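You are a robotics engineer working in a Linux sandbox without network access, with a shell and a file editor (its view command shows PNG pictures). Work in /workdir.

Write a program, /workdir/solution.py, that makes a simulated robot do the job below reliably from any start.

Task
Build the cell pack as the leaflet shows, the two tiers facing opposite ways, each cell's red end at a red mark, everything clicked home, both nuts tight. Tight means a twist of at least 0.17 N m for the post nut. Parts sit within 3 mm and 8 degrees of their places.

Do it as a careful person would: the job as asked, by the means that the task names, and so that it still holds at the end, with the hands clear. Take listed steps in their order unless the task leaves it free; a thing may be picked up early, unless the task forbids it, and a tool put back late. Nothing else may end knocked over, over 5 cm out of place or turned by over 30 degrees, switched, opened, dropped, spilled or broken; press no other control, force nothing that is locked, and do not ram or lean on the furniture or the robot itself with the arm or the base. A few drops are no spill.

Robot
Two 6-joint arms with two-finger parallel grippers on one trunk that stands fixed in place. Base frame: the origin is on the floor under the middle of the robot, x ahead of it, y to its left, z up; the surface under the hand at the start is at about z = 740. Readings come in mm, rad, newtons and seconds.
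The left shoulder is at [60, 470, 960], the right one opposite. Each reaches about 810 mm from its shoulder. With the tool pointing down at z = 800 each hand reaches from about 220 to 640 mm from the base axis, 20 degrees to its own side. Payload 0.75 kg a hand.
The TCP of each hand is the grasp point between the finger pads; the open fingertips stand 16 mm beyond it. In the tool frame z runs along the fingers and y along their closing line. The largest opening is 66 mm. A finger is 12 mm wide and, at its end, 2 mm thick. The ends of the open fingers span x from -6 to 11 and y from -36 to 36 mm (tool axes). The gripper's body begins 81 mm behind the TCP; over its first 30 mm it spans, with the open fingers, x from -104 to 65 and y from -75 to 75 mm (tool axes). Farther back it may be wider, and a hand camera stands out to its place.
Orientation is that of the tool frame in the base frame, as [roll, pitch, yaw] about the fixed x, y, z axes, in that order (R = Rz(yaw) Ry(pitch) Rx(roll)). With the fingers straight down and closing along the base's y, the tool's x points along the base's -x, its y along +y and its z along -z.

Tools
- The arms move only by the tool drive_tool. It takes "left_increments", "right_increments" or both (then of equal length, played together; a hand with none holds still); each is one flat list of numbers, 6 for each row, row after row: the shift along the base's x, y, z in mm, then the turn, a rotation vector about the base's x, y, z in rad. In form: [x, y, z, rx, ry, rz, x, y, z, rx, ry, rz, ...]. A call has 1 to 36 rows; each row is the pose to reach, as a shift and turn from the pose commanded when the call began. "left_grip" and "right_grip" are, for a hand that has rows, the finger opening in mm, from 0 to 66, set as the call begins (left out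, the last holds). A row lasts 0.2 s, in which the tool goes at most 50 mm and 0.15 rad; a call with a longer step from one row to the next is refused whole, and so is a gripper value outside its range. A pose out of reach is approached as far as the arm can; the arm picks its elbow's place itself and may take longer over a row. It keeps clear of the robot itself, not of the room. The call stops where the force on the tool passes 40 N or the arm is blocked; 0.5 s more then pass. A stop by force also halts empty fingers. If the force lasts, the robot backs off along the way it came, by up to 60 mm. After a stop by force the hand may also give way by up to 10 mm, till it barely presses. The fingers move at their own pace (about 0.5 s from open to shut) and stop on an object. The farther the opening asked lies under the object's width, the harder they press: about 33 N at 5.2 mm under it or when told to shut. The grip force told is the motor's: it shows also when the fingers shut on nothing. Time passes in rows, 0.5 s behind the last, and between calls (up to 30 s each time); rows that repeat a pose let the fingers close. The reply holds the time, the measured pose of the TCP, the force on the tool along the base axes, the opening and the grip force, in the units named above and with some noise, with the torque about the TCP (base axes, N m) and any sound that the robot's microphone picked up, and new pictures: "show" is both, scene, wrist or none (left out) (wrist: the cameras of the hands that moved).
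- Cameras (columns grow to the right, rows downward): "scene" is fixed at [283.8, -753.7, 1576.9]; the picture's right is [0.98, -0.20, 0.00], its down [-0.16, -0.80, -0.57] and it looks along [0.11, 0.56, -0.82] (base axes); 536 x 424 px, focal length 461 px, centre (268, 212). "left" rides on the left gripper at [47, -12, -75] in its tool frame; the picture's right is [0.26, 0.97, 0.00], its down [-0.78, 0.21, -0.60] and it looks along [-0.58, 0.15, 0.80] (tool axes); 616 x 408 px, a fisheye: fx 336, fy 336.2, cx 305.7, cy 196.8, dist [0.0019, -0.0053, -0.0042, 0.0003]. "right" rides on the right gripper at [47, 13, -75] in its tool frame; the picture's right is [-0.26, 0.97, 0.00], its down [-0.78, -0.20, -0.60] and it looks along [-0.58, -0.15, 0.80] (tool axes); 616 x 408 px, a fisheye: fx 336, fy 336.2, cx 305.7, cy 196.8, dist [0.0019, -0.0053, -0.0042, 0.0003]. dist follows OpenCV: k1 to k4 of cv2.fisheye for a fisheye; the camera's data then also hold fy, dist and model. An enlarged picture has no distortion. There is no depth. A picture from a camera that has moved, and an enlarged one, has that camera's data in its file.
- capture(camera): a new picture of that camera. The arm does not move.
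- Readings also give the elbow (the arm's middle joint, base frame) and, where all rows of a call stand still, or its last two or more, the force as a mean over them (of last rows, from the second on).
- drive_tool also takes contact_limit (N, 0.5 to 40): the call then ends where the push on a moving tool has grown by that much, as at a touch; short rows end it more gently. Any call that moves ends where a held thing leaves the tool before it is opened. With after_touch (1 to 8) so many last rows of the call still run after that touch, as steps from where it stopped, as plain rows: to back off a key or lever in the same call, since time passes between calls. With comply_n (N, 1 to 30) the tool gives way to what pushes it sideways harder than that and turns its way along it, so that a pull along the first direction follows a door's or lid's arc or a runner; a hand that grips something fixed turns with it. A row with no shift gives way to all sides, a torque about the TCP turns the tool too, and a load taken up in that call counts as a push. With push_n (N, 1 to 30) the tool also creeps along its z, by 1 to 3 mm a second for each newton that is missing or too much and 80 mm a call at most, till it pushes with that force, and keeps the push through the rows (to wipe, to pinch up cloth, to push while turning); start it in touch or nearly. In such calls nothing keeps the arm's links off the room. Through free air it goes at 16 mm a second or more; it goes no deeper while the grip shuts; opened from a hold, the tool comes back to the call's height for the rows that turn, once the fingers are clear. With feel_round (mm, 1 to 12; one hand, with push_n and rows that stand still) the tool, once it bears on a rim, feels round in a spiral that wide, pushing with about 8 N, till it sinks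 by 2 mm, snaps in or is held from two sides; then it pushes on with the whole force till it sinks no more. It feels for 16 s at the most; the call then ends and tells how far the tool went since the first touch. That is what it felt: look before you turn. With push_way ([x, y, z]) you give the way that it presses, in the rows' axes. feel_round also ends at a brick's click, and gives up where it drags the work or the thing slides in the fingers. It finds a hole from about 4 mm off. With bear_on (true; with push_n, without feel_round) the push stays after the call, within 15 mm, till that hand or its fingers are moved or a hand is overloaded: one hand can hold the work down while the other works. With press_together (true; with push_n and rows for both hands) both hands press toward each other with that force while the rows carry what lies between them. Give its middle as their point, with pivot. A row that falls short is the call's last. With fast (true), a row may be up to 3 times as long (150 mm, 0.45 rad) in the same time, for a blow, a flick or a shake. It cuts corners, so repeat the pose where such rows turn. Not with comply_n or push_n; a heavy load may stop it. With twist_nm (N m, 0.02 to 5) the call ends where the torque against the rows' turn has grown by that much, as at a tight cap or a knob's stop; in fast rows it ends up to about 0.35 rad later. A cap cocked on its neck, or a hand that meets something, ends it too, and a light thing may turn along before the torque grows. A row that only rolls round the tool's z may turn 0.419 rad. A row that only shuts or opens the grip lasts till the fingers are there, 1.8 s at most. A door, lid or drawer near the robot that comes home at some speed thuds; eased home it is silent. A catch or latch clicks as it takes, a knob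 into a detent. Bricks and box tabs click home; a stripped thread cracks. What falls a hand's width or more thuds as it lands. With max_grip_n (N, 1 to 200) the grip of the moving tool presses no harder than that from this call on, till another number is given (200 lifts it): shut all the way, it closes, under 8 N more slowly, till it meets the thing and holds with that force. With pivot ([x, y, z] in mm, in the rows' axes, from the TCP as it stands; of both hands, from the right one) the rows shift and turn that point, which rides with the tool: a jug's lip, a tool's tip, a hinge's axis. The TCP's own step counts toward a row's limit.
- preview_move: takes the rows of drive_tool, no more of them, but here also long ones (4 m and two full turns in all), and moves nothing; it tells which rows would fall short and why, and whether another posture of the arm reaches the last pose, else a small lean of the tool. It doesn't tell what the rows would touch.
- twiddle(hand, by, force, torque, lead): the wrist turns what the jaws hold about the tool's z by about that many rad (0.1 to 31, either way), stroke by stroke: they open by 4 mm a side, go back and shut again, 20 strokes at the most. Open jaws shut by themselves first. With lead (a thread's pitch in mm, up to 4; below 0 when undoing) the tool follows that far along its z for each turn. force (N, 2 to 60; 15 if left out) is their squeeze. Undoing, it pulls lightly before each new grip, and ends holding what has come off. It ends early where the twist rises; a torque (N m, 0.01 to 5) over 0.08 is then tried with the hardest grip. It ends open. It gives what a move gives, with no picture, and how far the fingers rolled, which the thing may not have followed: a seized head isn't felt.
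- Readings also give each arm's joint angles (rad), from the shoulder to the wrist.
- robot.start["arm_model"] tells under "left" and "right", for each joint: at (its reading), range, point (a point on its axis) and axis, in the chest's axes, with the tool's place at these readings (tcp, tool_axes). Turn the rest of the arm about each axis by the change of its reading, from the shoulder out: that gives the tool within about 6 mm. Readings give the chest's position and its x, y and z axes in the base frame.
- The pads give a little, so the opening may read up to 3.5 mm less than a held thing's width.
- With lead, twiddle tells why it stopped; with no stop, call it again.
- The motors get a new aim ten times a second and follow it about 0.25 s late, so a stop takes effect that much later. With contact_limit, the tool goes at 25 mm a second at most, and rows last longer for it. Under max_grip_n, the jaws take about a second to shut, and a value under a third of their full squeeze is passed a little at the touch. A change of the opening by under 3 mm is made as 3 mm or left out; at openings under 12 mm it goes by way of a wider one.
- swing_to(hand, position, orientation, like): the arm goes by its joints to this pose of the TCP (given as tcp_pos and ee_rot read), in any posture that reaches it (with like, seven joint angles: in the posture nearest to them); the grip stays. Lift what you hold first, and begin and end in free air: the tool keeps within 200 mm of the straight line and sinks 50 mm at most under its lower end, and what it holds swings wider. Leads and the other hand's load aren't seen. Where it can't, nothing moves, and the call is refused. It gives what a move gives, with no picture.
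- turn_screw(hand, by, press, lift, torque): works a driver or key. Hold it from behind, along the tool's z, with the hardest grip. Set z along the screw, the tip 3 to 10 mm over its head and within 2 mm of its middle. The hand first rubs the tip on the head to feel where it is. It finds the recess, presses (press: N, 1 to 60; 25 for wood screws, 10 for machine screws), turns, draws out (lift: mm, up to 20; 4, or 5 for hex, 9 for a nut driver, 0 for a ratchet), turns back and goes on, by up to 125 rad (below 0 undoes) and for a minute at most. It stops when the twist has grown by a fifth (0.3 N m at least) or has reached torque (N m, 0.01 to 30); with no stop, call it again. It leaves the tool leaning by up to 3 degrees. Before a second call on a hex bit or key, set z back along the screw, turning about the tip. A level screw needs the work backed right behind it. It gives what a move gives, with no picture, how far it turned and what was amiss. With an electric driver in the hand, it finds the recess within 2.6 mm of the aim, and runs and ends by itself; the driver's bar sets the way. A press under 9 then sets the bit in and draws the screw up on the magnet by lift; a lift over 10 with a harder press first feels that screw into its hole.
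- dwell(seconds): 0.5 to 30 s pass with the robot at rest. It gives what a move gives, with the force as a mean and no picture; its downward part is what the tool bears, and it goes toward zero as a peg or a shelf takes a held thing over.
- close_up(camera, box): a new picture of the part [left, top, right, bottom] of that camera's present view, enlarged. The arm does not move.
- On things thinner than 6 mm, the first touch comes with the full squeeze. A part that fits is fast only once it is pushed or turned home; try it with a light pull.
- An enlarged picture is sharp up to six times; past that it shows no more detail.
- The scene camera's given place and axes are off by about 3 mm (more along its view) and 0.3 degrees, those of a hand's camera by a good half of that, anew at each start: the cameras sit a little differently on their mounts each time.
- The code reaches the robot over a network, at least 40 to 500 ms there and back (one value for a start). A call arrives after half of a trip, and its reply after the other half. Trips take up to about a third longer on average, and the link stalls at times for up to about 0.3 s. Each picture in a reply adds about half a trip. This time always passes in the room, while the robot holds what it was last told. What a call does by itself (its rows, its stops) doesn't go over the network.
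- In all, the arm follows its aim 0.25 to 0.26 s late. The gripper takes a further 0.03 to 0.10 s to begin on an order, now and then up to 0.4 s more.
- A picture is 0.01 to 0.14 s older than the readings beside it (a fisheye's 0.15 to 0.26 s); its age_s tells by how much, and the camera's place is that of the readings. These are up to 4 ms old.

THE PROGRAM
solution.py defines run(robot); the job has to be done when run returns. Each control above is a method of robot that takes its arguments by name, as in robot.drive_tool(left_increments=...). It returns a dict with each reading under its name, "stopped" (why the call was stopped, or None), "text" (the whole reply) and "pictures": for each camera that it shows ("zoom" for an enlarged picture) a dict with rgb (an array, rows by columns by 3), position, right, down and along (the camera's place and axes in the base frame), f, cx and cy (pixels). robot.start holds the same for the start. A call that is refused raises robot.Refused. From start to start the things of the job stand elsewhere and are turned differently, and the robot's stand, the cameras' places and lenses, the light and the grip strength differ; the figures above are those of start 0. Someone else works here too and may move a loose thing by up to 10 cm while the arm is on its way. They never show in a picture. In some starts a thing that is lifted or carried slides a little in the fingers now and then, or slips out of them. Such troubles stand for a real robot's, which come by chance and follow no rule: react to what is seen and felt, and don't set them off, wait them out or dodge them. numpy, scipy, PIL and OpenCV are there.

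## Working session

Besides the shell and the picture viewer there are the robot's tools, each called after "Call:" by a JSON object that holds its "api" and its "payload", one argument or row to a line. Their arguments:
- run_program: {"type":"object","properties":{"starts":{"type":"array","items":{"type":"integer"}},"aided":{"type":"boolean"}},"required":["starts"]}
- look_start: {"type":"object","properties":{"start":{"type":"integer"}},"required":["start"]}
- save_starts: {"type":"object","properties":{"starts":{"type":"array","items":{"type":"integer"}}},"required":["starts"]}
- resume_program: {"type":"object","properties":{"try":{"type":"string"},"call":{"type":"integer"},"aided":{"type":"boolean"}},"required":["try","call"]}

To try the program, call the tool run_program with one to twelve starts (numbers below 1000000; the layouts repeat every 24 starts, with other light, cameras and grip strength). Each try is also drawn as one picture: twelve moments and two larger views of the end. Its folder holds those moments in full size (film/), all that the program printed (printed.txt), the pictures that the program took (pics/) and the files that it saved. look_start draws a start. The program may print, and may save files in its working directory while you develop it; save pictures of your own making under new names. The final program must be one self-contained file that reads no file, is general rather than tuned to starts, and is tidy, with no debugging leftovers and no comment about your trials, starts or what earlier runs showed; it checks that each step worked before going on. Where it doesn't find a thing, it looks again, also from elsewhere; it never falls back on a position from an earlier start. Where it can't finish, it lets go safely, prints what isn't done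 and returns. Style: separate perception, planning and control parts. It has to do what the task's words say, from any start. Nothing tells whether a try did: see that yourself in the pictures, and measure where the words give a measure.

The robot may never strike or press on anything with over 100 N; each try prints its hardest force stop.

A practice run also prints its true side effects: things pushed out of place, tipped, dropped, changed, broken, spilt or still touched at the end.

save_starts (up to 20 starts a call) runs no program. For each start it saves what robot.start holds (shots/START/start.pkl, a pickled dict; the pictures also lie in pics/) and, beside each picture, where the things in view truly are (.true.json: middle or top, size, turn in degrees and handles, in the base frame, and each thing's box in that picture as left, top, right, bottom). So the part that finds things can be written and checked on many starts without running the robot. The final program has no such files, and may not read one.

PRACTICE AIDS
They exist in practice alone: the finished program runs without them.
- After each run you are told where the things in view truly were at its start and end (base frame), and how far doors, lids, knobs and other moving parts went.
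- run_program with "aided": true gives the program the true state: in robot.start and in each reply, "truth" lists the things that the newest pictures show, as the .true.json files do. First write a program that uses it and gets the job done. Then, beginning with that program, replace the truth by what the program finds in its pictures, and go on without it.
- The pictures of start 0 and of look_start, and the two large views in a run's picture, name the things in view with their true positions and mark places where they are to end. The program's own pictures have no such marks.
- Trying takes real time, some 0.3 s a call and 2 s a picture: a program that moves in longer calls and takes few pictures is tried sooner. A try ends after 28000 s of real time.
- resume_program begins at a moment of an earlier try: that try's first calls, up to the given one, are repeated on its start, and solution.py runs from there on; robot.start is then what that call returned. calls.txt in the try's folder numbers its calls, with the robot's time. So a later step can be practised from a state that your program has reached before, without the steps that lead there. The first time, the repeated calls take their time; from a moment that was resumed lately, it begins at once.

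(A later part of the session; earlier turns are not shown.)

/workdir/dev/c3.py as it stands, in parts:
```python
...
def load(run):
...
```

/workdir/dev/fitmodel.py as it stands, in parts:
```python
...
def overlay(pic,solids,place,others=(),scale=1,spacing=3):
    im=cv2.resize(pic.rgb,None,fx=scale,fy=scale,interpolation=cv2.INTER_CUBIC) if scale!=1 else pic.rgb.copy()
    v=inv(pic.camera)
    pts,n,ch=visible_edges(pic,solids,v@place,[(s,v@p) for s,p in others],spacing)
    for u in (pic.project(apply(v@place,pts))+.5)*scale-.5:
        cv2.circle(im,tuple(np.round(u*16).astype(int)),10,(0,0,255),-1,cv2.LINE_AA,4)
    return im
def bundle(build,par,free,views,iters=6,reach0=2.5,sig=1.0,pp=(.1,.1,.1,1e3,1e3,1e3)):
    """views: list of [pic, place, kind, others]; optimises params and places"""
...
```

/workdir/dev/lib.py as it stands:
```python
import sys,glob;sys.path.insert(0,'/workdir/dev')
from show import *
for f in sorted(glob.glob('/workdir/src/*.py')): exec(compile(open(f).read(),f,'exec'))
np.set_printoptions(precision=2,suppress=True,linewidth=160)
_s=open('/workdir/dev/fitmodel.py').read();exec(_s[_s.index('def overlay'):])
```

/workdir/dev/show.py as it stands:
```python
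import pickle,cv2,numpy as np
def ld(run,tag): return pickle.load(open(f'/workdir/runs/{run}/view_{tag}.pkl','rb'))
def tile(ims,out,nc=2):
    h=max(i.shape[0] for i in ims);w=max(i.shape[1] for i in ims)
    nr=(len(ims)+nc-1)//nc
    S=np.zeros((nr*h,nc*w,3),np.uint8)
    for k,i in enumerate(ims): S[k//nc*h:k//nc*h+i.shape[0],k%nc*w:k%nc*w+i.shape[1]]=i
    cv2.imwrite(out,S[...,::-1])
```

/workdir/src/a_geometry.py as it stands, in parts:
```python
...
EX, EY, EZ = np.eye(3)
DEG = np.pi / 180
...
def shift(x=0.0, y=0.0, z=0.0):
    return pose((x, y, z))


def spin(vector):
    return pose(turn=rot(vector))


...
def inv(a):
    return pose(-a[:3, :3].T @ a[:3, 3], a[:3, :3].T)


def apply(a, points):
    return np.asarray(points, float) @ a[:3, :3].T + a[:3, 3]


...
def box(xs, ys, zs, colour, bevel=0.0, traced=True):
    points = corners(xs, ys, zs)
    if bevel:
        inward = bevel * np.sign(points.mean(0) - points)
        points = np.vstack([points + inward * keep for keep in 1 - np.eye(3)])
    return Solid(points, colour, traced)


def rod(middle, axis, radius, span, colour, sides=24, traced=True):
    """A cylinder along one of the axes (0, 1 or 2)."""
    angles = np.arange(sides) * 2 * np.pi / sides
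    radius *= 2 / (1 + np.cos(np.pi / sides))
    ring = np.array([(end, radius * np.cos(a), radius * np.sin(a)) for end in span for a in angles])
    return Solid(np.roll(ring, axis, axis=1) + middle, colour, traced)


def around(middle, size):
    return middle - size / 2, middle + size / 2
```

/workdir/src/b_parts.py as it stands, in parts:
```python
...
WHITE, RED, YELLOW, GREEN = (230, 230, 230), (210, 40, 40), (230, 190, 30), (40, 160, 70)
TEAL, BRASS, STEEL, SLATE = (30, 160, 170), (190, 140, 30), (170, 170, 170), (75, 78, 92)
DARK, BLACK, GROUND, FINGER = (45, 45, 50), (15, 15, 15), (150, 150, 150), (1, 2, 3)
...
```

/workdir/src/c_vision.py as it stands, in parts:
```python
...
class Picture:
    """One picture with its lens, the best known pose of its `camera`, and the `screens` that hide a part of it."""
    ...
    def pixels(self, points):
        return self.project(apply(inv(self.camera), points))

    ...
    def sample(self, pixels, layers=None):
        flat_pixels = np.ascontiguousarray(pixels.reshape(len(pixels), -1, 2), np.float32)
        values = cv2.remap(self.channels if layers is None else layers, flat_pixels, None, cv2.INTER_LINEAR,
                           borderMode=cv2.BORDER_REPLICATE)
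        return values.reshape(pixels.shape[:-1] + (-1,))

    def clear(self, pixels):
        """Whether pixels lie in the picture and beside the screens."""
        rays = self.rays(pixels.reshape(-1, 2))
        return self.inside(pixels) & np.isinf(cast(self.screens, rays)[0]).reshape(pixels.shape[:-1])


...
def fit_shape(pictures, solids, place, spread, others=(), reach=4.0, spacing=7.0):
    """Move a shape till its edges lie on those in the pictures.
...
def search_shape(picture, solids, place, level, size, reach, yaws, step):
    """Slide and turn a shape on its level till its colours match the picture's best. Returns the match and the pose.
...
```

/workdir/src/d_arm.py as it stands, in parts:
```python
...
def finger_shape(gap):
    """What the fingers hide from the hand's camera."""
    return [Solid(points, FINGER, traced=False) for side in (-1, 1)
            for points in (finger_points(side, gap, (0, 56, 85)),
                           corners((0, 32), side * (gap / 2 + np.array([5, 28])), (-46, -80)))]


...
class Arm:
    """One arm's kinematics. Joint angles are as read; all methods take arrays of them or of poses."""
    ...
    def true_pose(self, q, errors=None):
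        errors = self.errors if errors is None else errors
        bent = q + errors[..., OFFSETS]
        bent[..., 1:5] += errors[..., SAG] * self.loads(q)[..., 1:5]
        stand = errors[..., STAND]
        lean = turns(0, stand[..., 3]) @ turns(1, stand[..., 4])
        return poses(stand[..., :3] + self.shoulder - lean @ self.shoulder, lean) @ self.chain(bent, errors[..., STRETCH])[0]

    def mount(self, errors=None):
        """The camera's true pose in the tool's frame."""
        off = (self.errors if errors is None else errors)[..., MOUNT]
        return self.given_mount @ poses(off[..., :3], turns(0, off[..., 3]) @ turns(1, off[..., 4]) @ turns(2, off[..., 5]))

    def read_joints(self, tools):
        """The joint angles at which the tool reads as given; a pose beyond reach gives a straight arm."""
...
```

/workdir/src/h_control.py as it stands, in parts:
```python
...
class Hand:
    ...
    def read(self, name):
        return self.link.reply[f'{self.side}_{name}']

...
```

```bash
cd /workdir; sort -k2,2 -s runs/014_start7/log.txt; cat > /tmp/a.py <<'E'
exec(open('/workdir/dev/lib.py').read())
L=pickle.load(open('runs/014_start7/x3.pkl','rb'))
for s in('left','right'):
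  I=[i for i,l in enumerate(L) if l[0]==s and l[1]!='creep' and i>0]
  for j in range(6):
    K=[i for i in I if abs(L[i][4][j]-L[i-1][4][j])>.012];e=np.array([(L[i][3]-L[i][4])[j] for i in K])*1e3
    X=np.array([[L[i][6][j],L[i][5][j],L[i][5][j]*abs(L[i][6][j])*(j in(1,2)),1*(j!=1)] for i in K]);c=np.linalg.lstsq(X,e,rcond=1e-3)[0];print(s[0],j,len(K),'load,way,way*load,const',c,'rms %.1f'%(e-X@c).std(),end=' | ' if j%2==0 else '\n')
print(L[3][2]-L[2][2])
E
python3 /tmp/a.py
```

```text
l 0.6 [1.6 1.6 1.5 1.2 0.4 0.7 0.5 0.3] z -2.4 -0.9
l 0.6 [1.2 1.1 1.2 1.  0.6 0.5 0.6 1.6] z 0.0 2.2
l 0.6 [2.2 1.4 1.1 1.  1.  0.9 0.7 0.3] z -1.6 -0.7
l 0.6 [2.  1.5 0.7 0.3 0.7 1.  0.4 0.4] z -3.1 -1.2
r 0.6 [1.9 1.4 1.2 0.9 0.5 0.3 0.3 0.3] z -2.2 -0.1
r 0.6 [0.5 0.5 1.  0.4 0.9 1.3 1.3 1.7] z 1.5 3.0
r 0.6 [1.4 0.7 0.8 0.6 0.6 0.4 0.6 0.3] z -0.8 0.9
r 0.6 [1.3 0.9 0.3 0.2 0.8 0.2 0.2 0.5] z -0.3 1.1
l 0.8 [2.7 1.3 0.8 0.5 1.6 0.6 0.3 0.2] z -1.8 0.3
l 0.8 [1.1 1.1 0.7 0.7 1.3 0.6 1.5 0.2] z -0.4 -1.3
l 0.8 [1.6 0.7 1.7 1.7 1.3 0.5 0.1 0.3] z -0.5 -1.2
l 0.8 [0.4 1.4 1.6 0.9 1.  2.3 1.8 0.2] z 0.4 -3.0
r 0.8 [1.1 0.4 0.6 0.8 0.2 0.4 0.3 1. ] z 0.7 1.8
r 0.8 [0.3 0.5 0.6 0.6 1.5 0.6 1.  0.8] z 1.2 0.7
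r 0.8 [0.9 0.9 1.  0.6 1.1 1.6 1.1 1. ] z 0.3 2.1
r 0.8 [0.5 1.  1.2 0.9 1.9 0.2 1.9 0.1] z 1.7 4.8
l 1.0 [1.8 0.6 0.7 0.5 0.4 0.8 2.7 2.2] z -2.3 -2.5
l 1.0 [2.1 1.1 1.2 2.5 2.2 1.7 2.1 0.7] z -0.7 -1.4
l 1.0 [1.9 0.5 0.9 2.9 2.4 1.2 1.4 1.6] z -2.4 -4.5
l 1.0 [1.6 0.3 0.3 0.8 0.6 2.1 1.3 0.6] z -1.7 -2.9
r 1.0 [2.1 0.3 0.8 2.6 0.8 0.3 1.5 1. ] z -1.9 -0.9
r 1.0 [1.6 0.2 0.3 2.5 1.3 1.3 0.9 0.8] z -0.9 1.2
r 1.0 [0.9 0.6 2.9 2.7 2.1 0.5 1.4 0.7] z -1.0 -0.0
r 1.0 [1.7 0.9 1.4 2.9 2.9 2.4 0.7 1.3] z -1.4 2.7
l 0 11 load,way,way*load,const [0.   2.23 0.   0.29] rms 1.2 | l 1 23 load,way,way*load,const [-6.87  4.86  4.51  0.  ] rms 1.8
l 2 23 load,way,way*load,const [-4.11  8.3  -1.16 -1.09] rms 3.0 | l 3 16 load,way,way*load,const [-22.57   0.12   0.    -0.24] rms 2.3
l 4 23 load,way,way*load,const [-45.85   3.33   0.     2.1 ] rms 2.5 | l 5 19 load,way,way*load,const [ 0.    1.62  0.   -1.23] rms 3.7
r 0 12 load,way,way*load,const [0.   2.87 0.   0.49] rms 1.8 | r 1 23 load,way,way*load,const [-7.16  9.96  2.98  0.  ] rms 1.8
r 2 24 load,way,way*load,const [-133.53 -233.28  134.46  233.99] rms 3.5 | r 3 17 load,way,way*load,const [-9.48  3.7   0.   -0.86] rms 3.4
r 4 24 load,way,way*load,const [-24.24   3.82   0.    -0.84] rms 4.2 | r 5 20 load,way,way*load,const [0.   4.82 0.   0.7 ] rms 4.2
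1.0999999999999979
```

```bash
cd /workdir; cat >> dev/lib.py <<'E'
def repic(d,arm=None,gap=66):
    p=Picture.__new__(Picture);p.__dict__.update(d);p._channels=None;p.screens=[(finger_shape(gap),inv(arm.mount()))] if arm else []
    return p
def load_x1(run):
    LOG,SAVE,E,P=pickle.load(open(f'/workdir/runs/{run}/x1.pkl','rb'));A={};pics=[]
    for s in E: A[s]=Arm(s,E[s][1]);A[s].errors=E[s][0]
    for s,q,g,d in SAVE:
        if s in A: p=repic(d,A[s],g);p.camera=A[s].true_pose(p.q)@A[s].mount();pics.append(p)
    return A,pics,P
def topview(pics,frame,xs,ys,z,step):
    X,Y=np.meshgrid(np.arange(xs[1],xs[0],-step),np.arange(ys[1],ys[0],-step),indexing='ij');W=apply(frame,np.stack([X,Y,0*X+z],-1))
    out=np.zeros(X.shape+(3,),np.uint8);best=np.zeros(X.shape)
    for p in pics:
        px=p.pixels(W);d=p.camera[:3,3]-W;r=np.linalg.norm(d,axis=-1);sc=(d[...,2]/r)**4/r*p.clear(px)*p.focal[0]
        m=sc>best;out[m]=p.sample(px,p.rgb)[m];best[m]=sc[m]
    for x in range(int(np.ceil(xs[0]/50))*50,int(xs[1]),50): cv2.putText(out,str(x),(0,int((xs[1]-x)/step)+4),0,.4,(255,0,255));out[int((xs[1]-x)/step),::6]=(255,0,255)
    for y in range(int(np.ceil(ys[0]/50))*50,int(ys[1]),50): cv2.putText(out,str(y),(int((ys[1]-y)/step),10),0,.4,(255,0,255));out[::6,min(int((ys[1]-y)/step),out.shape[1]-1)]=(255,0,255)
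    return out
E
cat > /tmp/a.py <<'E'
exec(open('/workdir/dev/lib.py').read())
A,pics,P=load_x1('012_start0')
tile([topview(pics,P['base'],(-330,230),(-560,560),0,.75)],'v/a.png',1)
E
python3 /tmp/a.py
```

```text
(no output)
```

View /workdir/v/a.png

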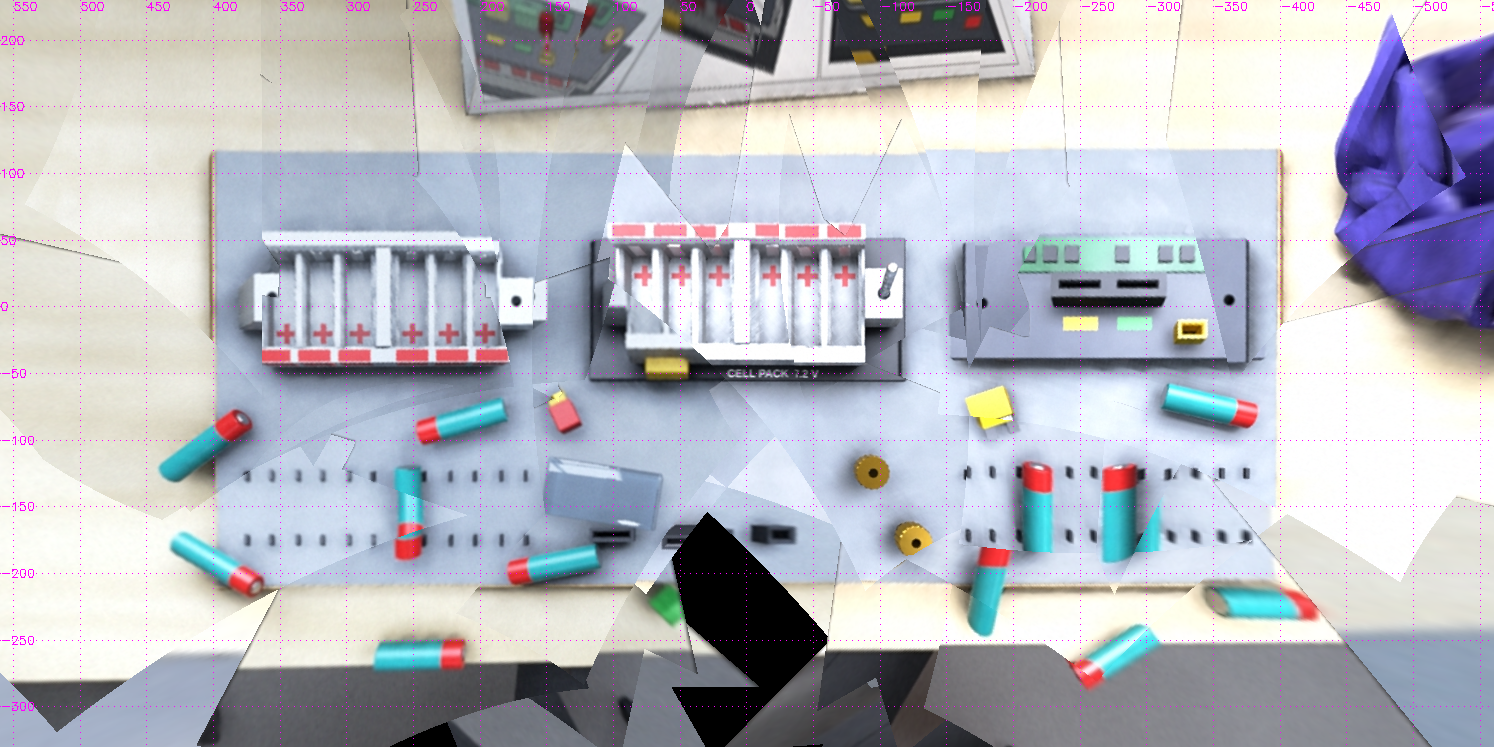

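```bash
cd /workdir; cat > dev/m3.py <<'E'
exec(open('/workdir/dev/lib.py').read())
A,pics,P=load_x1('012_start0')
def zoom(tag,run='007_start0',k=-1):
    d=ld(run,tag);T={s:np.array(d['read'][s+'_tcp_pos']) for s in A};p=Picture(d['zoom'][k]);s=min(A,key=lambda s:abs(np.linalg.norm(T[s]-p.camera[:3,3])-89))
    a=A[s];q=a.read_joints(p.camera@inv(a.given_mount));p.camera=a.true_pose(q)@a.mount();p.screens=[(finger_shape(66),inv(a.mount()))];return p
def build(p,k):
    if k=='fuse': return [box(around(0,p['ft']),around(0,p['fw']),(0,p['fh']),YELLOW,.4)]+[box((-.45,.45),(s*p['b0'],s*p['b1']),(-p['bl'],0),STEEL) for s in(-1,1)]
    if k=='plug': return [box(around(0,p['pt']),around(0,p['pw']),(0,p['ph']),RED,.6),box(around(0,p['nt']),around(0,p['nw']),(-p['nl'],.0),YELLOW,.2)]
    if k=='nut': return [rod((0,0,0),2,p['hr'],(0,p['hh']),BRASS),rod((0,0,0),2,p['nr'],(p['hh'],p['nh']),BRASS),rod((0,0,0),2,p['or'],(p['nh'],p['nh']+.05),BLACK)]
    if k=='cell': return [rod((0,0,0),0,p['cr'],(-p['cl']/2,p['cl']/2-p['rl']),TEAL),rod((0,0,0),0,p['cr'],(p['cl']/2-p['rl'],p['cl']/2),RED)]
par=dict(ft=9,fw=29,fh=22,b0=4.5,b1=12.5,bl=12.5,pt=12,pw=20,ph=20,nt=8,nw=15.5,nl=9,hr=7,hh=7,nr=11,nh=17,cr=9.15,cl=65,rl=16);par['or']=3.1
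if __name__=='__main__':
  V=[];B=P['base'];SIDE=spin(EY*np.pi/2)
  for k,tags,xy,z,T in (('fuse','y0 y1 y2',(-80,-185),4.5,SIDE),('plug','p0 p1 p2',(-78,138),6,SIDE),('nut','n0 n1',(-125,-93),0,np.eye(4)),('cell','e0',(-150,-288),9.15,np.eye(4))):
    for t in tags.split():
        p=zoom(t);S=build(par,k)
        m,g=search_shape(p,S,B@shift(*xy,z)@T,750+8,(35,35),(25,25),np.arange(36)*10*DEG if k!='nut' else [0],1)
        f=fit_shape([p],S,g,[3,3,1,.02,.02,.2],reach=3,spacing=6);V.append([p,f.place,k,[]]);print(t,'%.2f %.2f'%(m,f.share),(inv(B)@f.place)[:3,3])
  for r in(1.5,.8): par=bundle(build,par,list(par),V,reach0=r,sig=1,pp=(30,30,300,1e4,1e4,1e3))
  print([round((inv(B)@v[1])[2,3],1) for v in V])
  tile([cv2.resize(overlay(v[0],build(par,v[2]),v[1]),(400,400),interpolation=cv2.INTER_AREA) for v in V],'v/a.png',3)
E
python3 dev/m3.py
```

```text
y0 0.81 0.69 [ -86.44 -187.88    2.78]
y1 0.78 0.57 [ -65.24 -180.56    3.62]
y2 0.78 0.56 [ -66.23 -181.9     2.65]
p0 0.69 0.20 [-76.61 139.07   6.  ]
p1 0.67 0.20 [-71.27 125.18   5.75]
p2 0.66 0.38 [-82.36 133.34   5.83]
n0 0.83 0.53 [-120.82  -90.42    1.39]
n1 0.78 0.55 [-120.08  -90.83   -1.46]
e0 0.02 0.03 [-163.17 -264.95    8.96]
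inliers [0.87 0.51 0.42 0.55 0.52 0.39 0.57 0.8  0.05]
{'ft': (8.64, 0.06), 'fw': (28.9, 0.02), 'fh': (21.59, 0.03), 'b0': (4.57, 0.01), 'b1': (12.49, 0.02), 'bl': (12.9, 0.06), 'pt': (13.28, 0.14), 'pw': (16.48, 0.19), 'ph': (18.21, 0.05), 'nt': (9.7, 0.16), 'nw': (12.85, 0.18), 'nl': (8.14, 0.03), 'hr': (6.77, 0.03), 'hh': (8.0, 0.06), 'nr': (11.08, 0.01), 'nh': (16.95, 0.03), 'cr': (9.6, 0.49), 'cl': (64.31, 0.81), 'rl': (16.0, 1.0), 'or': (3.28, 0.01)}
inliers [0.87 0.52 0.42 0.9  0.53 0.63 0.75 0.84 0.04]
{'ft': (8.65, 0.06), 'fw': (28.88, 0.02), 'fh': (21.61, 0.03), 'b0': (4.57, 0.01), 'b1': (12.49, 0.02), 'bl': (12.91, 0.07), 'pt': (13.16, 0.12), 'pw': (15.96, 0.02), 'ph': (18.14, 0.04), 'nt': (9.68, 0.15), 'nw': (12.11, 0.05), 'nl': (8.18, 0.03), 'hr': (6.76, 0.03), 'hh': (7.96, 0.05), 'nr': (11.04, 0.01), 'nh': (16.9, 0.03), 'cr': (9.74, 0.52), 'cl': (64.08, 0.84), 'rl': (16.0, 1.0), 'or': (3.28, 0.01)}
[np.float64(3.0), np.float64(3.3), np.float64(2.8), np.float64(6.1), np.float64(5.8), np.float64(5.7), np.float64(1.0), np.float64(-0.9), np.float64(8.9)]
```

View /workdir/v/a.png

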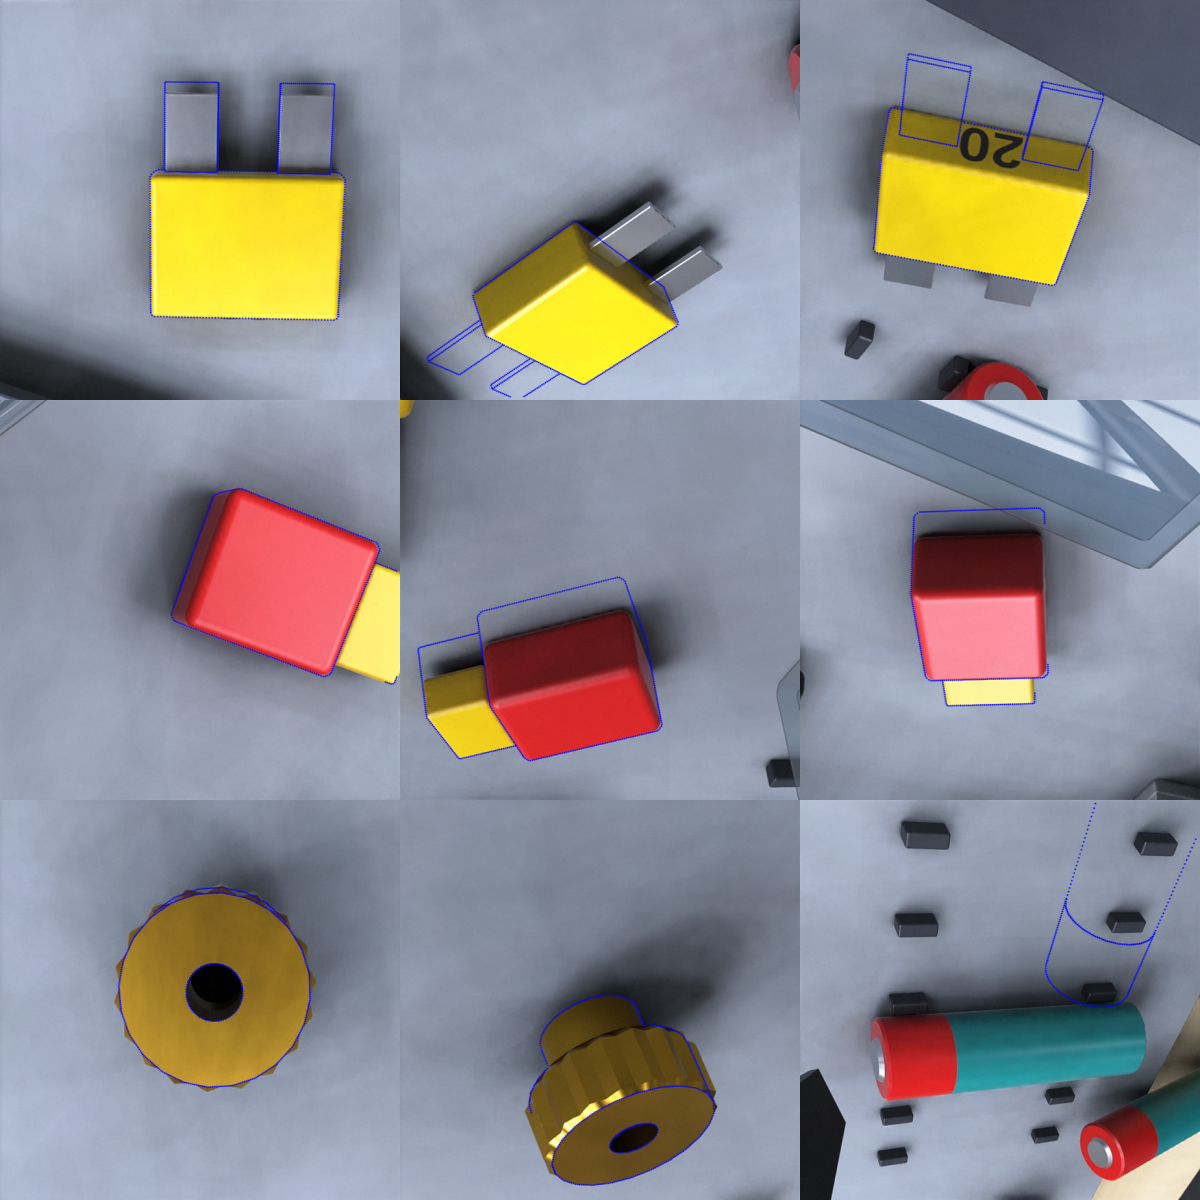

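```bash
cd /workdir; cat > dev/m4.py <<'E'
exec(open('/workdir/dev/m3.py').read().split("if __name__")[0])
par.update(ft=8.8,fh=21.7,bl=12,pt=10,pw=16,ph=18,nt=7,nw=12,nl=8,hr=6.8,hh=8,cw=24,cL=82,ch=40,sx=10,sy=32,sh=14,ux=12,uy=19,gx=8,gy=3.5,gh=4)
b0=build
def build(p,k):
    if k=='cover': return [box(around(0,p['cw']),around(0,p['cL']),(0,p['ch']),(120,130,150))]
    if k=='stand': return [box(around(0,p['sx']),around(0,p['sy']),(0,p['sh']),DARK)]
    if k=='ustand': return [box(around(0,p['ux']),around(0,p['uy']),(0,p['sh']),DARK)]
    if k=='peg': return [box(around(0,p['gx']),around(0,p['gy']),(0,p['gh']),DARK)]
    return b0(p,k)
V=[];B=P['base'];SIDE=spin(EY*np.pi/2)
for k,tags,xy,z,T in (('fuse','y0 y1 y2',(-80,-185),4.5,SIDE),('plug','p0 p1 p2',(-78,138),5,SIDE),('cell','e0',(-150,-213),9.15,np.eye(4))):
    for t in tags.split():
        p=zoom(t);S=build(par,k);F=[]
        for y0 in (0,180):
            m,g=search_shape(p,S,B@shift(*xy,z)@T,750+8,(35,35),(25,25),(y0+np.arange(18)*10)*DEG,1)
            F.append(fit_shape([p],S,g,[3,3,1,.02,.02,.2],reach=3,spacing=6))
        f=max(F,key=lambda f:f.share);V.append([p,f.place,k,[]])
for t in('s0','s1'):
    p=zoom(t)
    for k,y in(('stand',50),('ustand',-20)):
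        S=build(par,k);m,g=search_shape(p,S,B@shift(-172,y,0),760,(15,25),(9,9),[0],1);f=fit_shape([p],S,g,[3,3,.5,.01,.01,.02],reach=2.5);V.append([p,f.place,k,[]])
p=zoom('e0')
for xy in((-126,-165.5),(-175,-184.5),(-126,-241.5)):
    S=build(par,'peg');m,g=search_shape(p,S,B@shift(*xy,0),753,(8,8),(6,6),[0],.5);f=fit_shape([p],S,g,[3,3,.5,.01,.01,.02],reach=1);V.append([p,f.place,'peg',[]])
free=[k for k in par if k not in('hr','hh','nr','nh','or','cw','cL','ch')]
for r in(1.5,.8): par=bundle(build,par,free,V,reach0=r,sig=1,pp=(30,30,300,1e4,1e4,1e3))
for v in V[6:]: print(v[2],(inv(B)@v[1])[:3,3],end='; ')
ims=[cv2.resize(overlay(v[0],build(par,v[2]),v[1]),(300,300),interpolation=cv2.INTER_AREA) for v in V[1:13]]
tile(ims,'v/a.png',4)
ims=[]
for t in('c0','c1','c2'):
    p=zoom(t);im=p.rgb.astype(float);ims.append(np.clip((im-np.percentile(im,15))*255/(np.percentile(im,97)-np.percentile(im,15))*.8+30,0,255).astype(np.uint8))
tile(ims,'v/b.png',3)
E
python3 dev/m4.py | tail -3
```

```text
inliers [0.94 0.91 0.98 0.93 0.97 0.92 0.88 0.45 0.74 0.27 0.69 0.94 0.94 0.94]
{'ft': (8.82, 0.04), 'fw': (29.05, 0.02), 'fh': (21.31, 0.03), 'b0': (4.54, 0.01), 'b1': (12.55, 0.02), 'bl': (11.73, 0.03), 'pt': (9.12, 0.04), 'pw': (16.03, 0.04), 'ph': (18.98, 0.03), 'nt': (5.39, 0.06), 'nw': (12.33, 0.04), 'nl': (8.69, 0.03), 'cr': (9.15, 0.02), 'cl': (63.49, 0.13), 'rl': (15.04, 0.1), 'sx': (9.84, 0.13), 'sy': (32.24, 0.29), 'sh': (13.9, 0.15), 'ux': (12.07, 0.1), 'uy': (19.02, 0.08), 'gx': (7.82, 0.07), 'gy': (2.77, 0.06), 'gh': (3.69, 0.07)}
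cell [-148.54 -213.      8.72]; stand [-173.1   40.9    0. ]; ustand [-173.46  -15.14    0.04]; stand [-174.88   41.81    0.02]; ustand [-163.29  -17.8    -0.03]; peg [-123.94 -167.28    0.09]; peg [-171.95 -184.93   -0.09]; peg [-124.18 -242.36    0.05]; 
```

View /workdir/v/a.png

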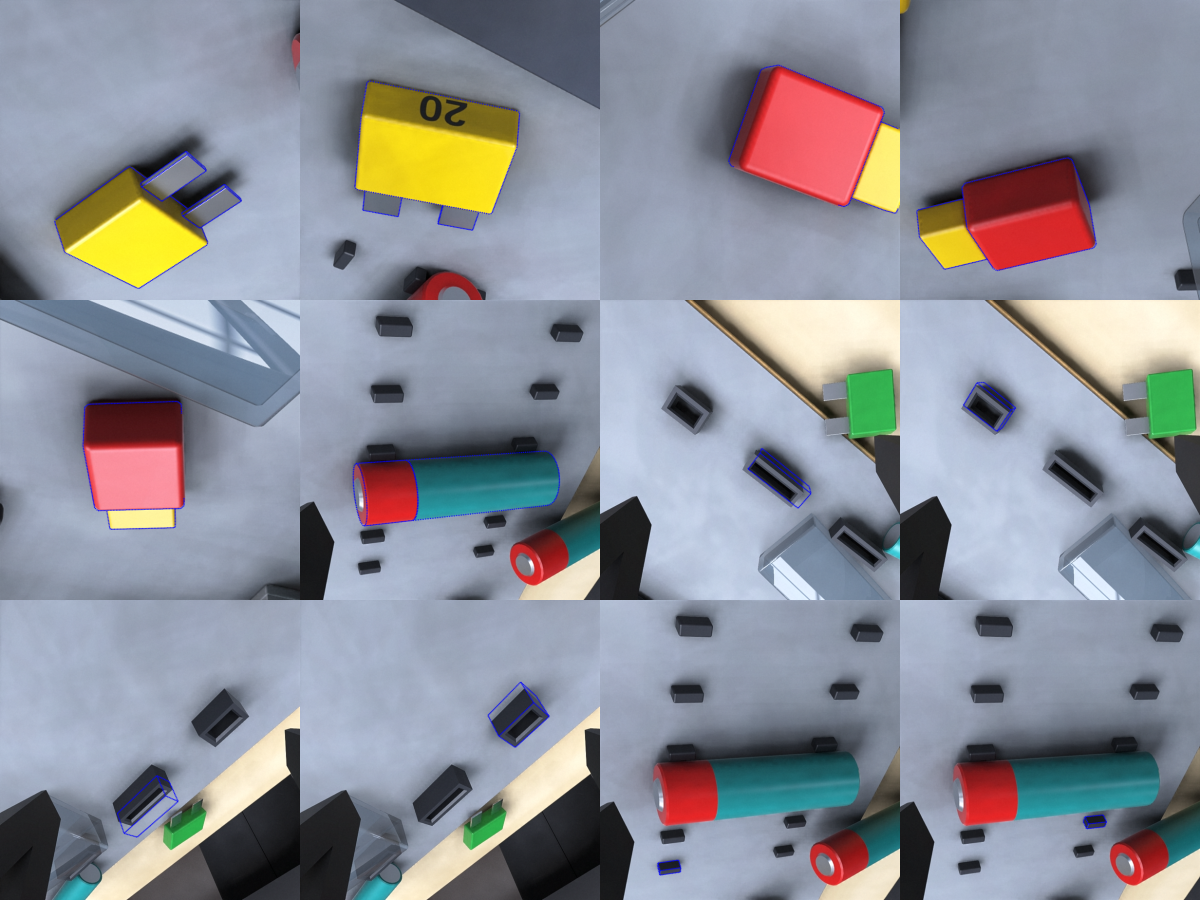

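View /workdir/v/b.png

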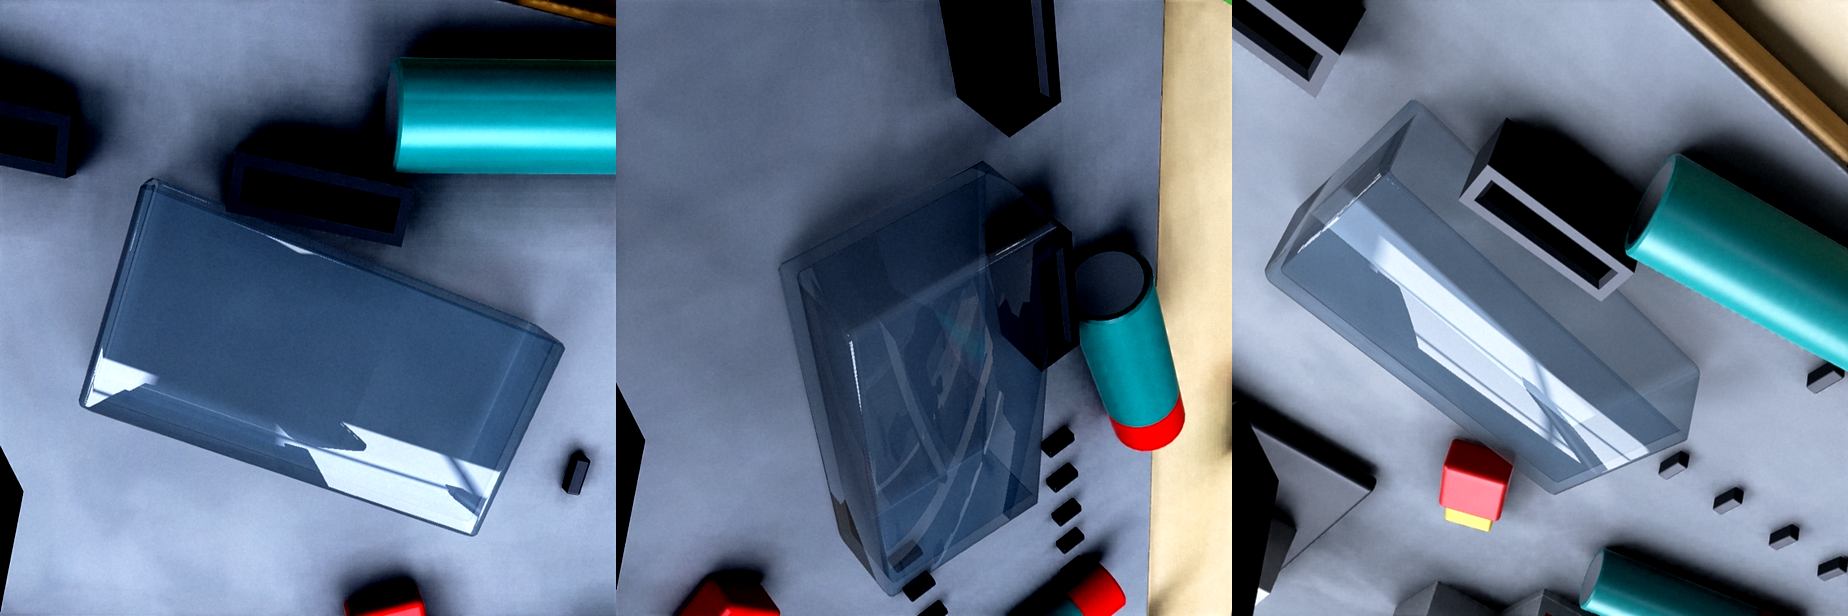

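```bash
cd /workdir; ls; ls src dev; wc -l src/*.py dev/*.py
```

```text
dev
pics
runs
shots
solution.py
src
start0
v
dev:
G.pkl
base0.py
build.py
c1.py
c1_009_start0.pkl
c1_009_start5.pkl
c2.py
c3.py
cams0.pkl
e1.py
f1.py
f2.py
f3.py
fitmodel.py
j1.pkl
j1.py
kin.py
lib.py
m0.py
m1.py
m2.py
m3.py
m4.py
mock.py
pl1.pkl
pl2.pkl
plot.py
show.py
x1.py
x2.py
x3.py
xlib.py

src:
a_geometry.py
b_parts.py
c_vision.py
d_arm.py
h_control.py
  127 src/a_geometry.py
   57 src/b_parts.py
  246 src/c_vision.py
  176 src/d_arm.py
  124 src/h_control.py
   88 dev/base0.py
    4 dev/build.py
   43 dev/c1.py
   14 dev/c2.py
   64 dev/c3.py
   22 dev/e1.py
   21 dev/f1.py
   16 dev/f2.py
   17 dev/f3.py
   56 dev/fitmodel.py
   24 dev/j1.py
   23 dev/kin.py
   23 dev/lib.py
   58 dev/m0.py
   55 dev/m1.py
   18 dev/m2.py
   21 dev/m3.py
   33 dev/m4.py
   31 dev/mock.py
   13 dev/plot.py
    8 dev/show.py
   88 dev/x1.py
   13 dev/x2.py
   19 dev/x3.py
   21 dev/xlib.py
 1523 total
```

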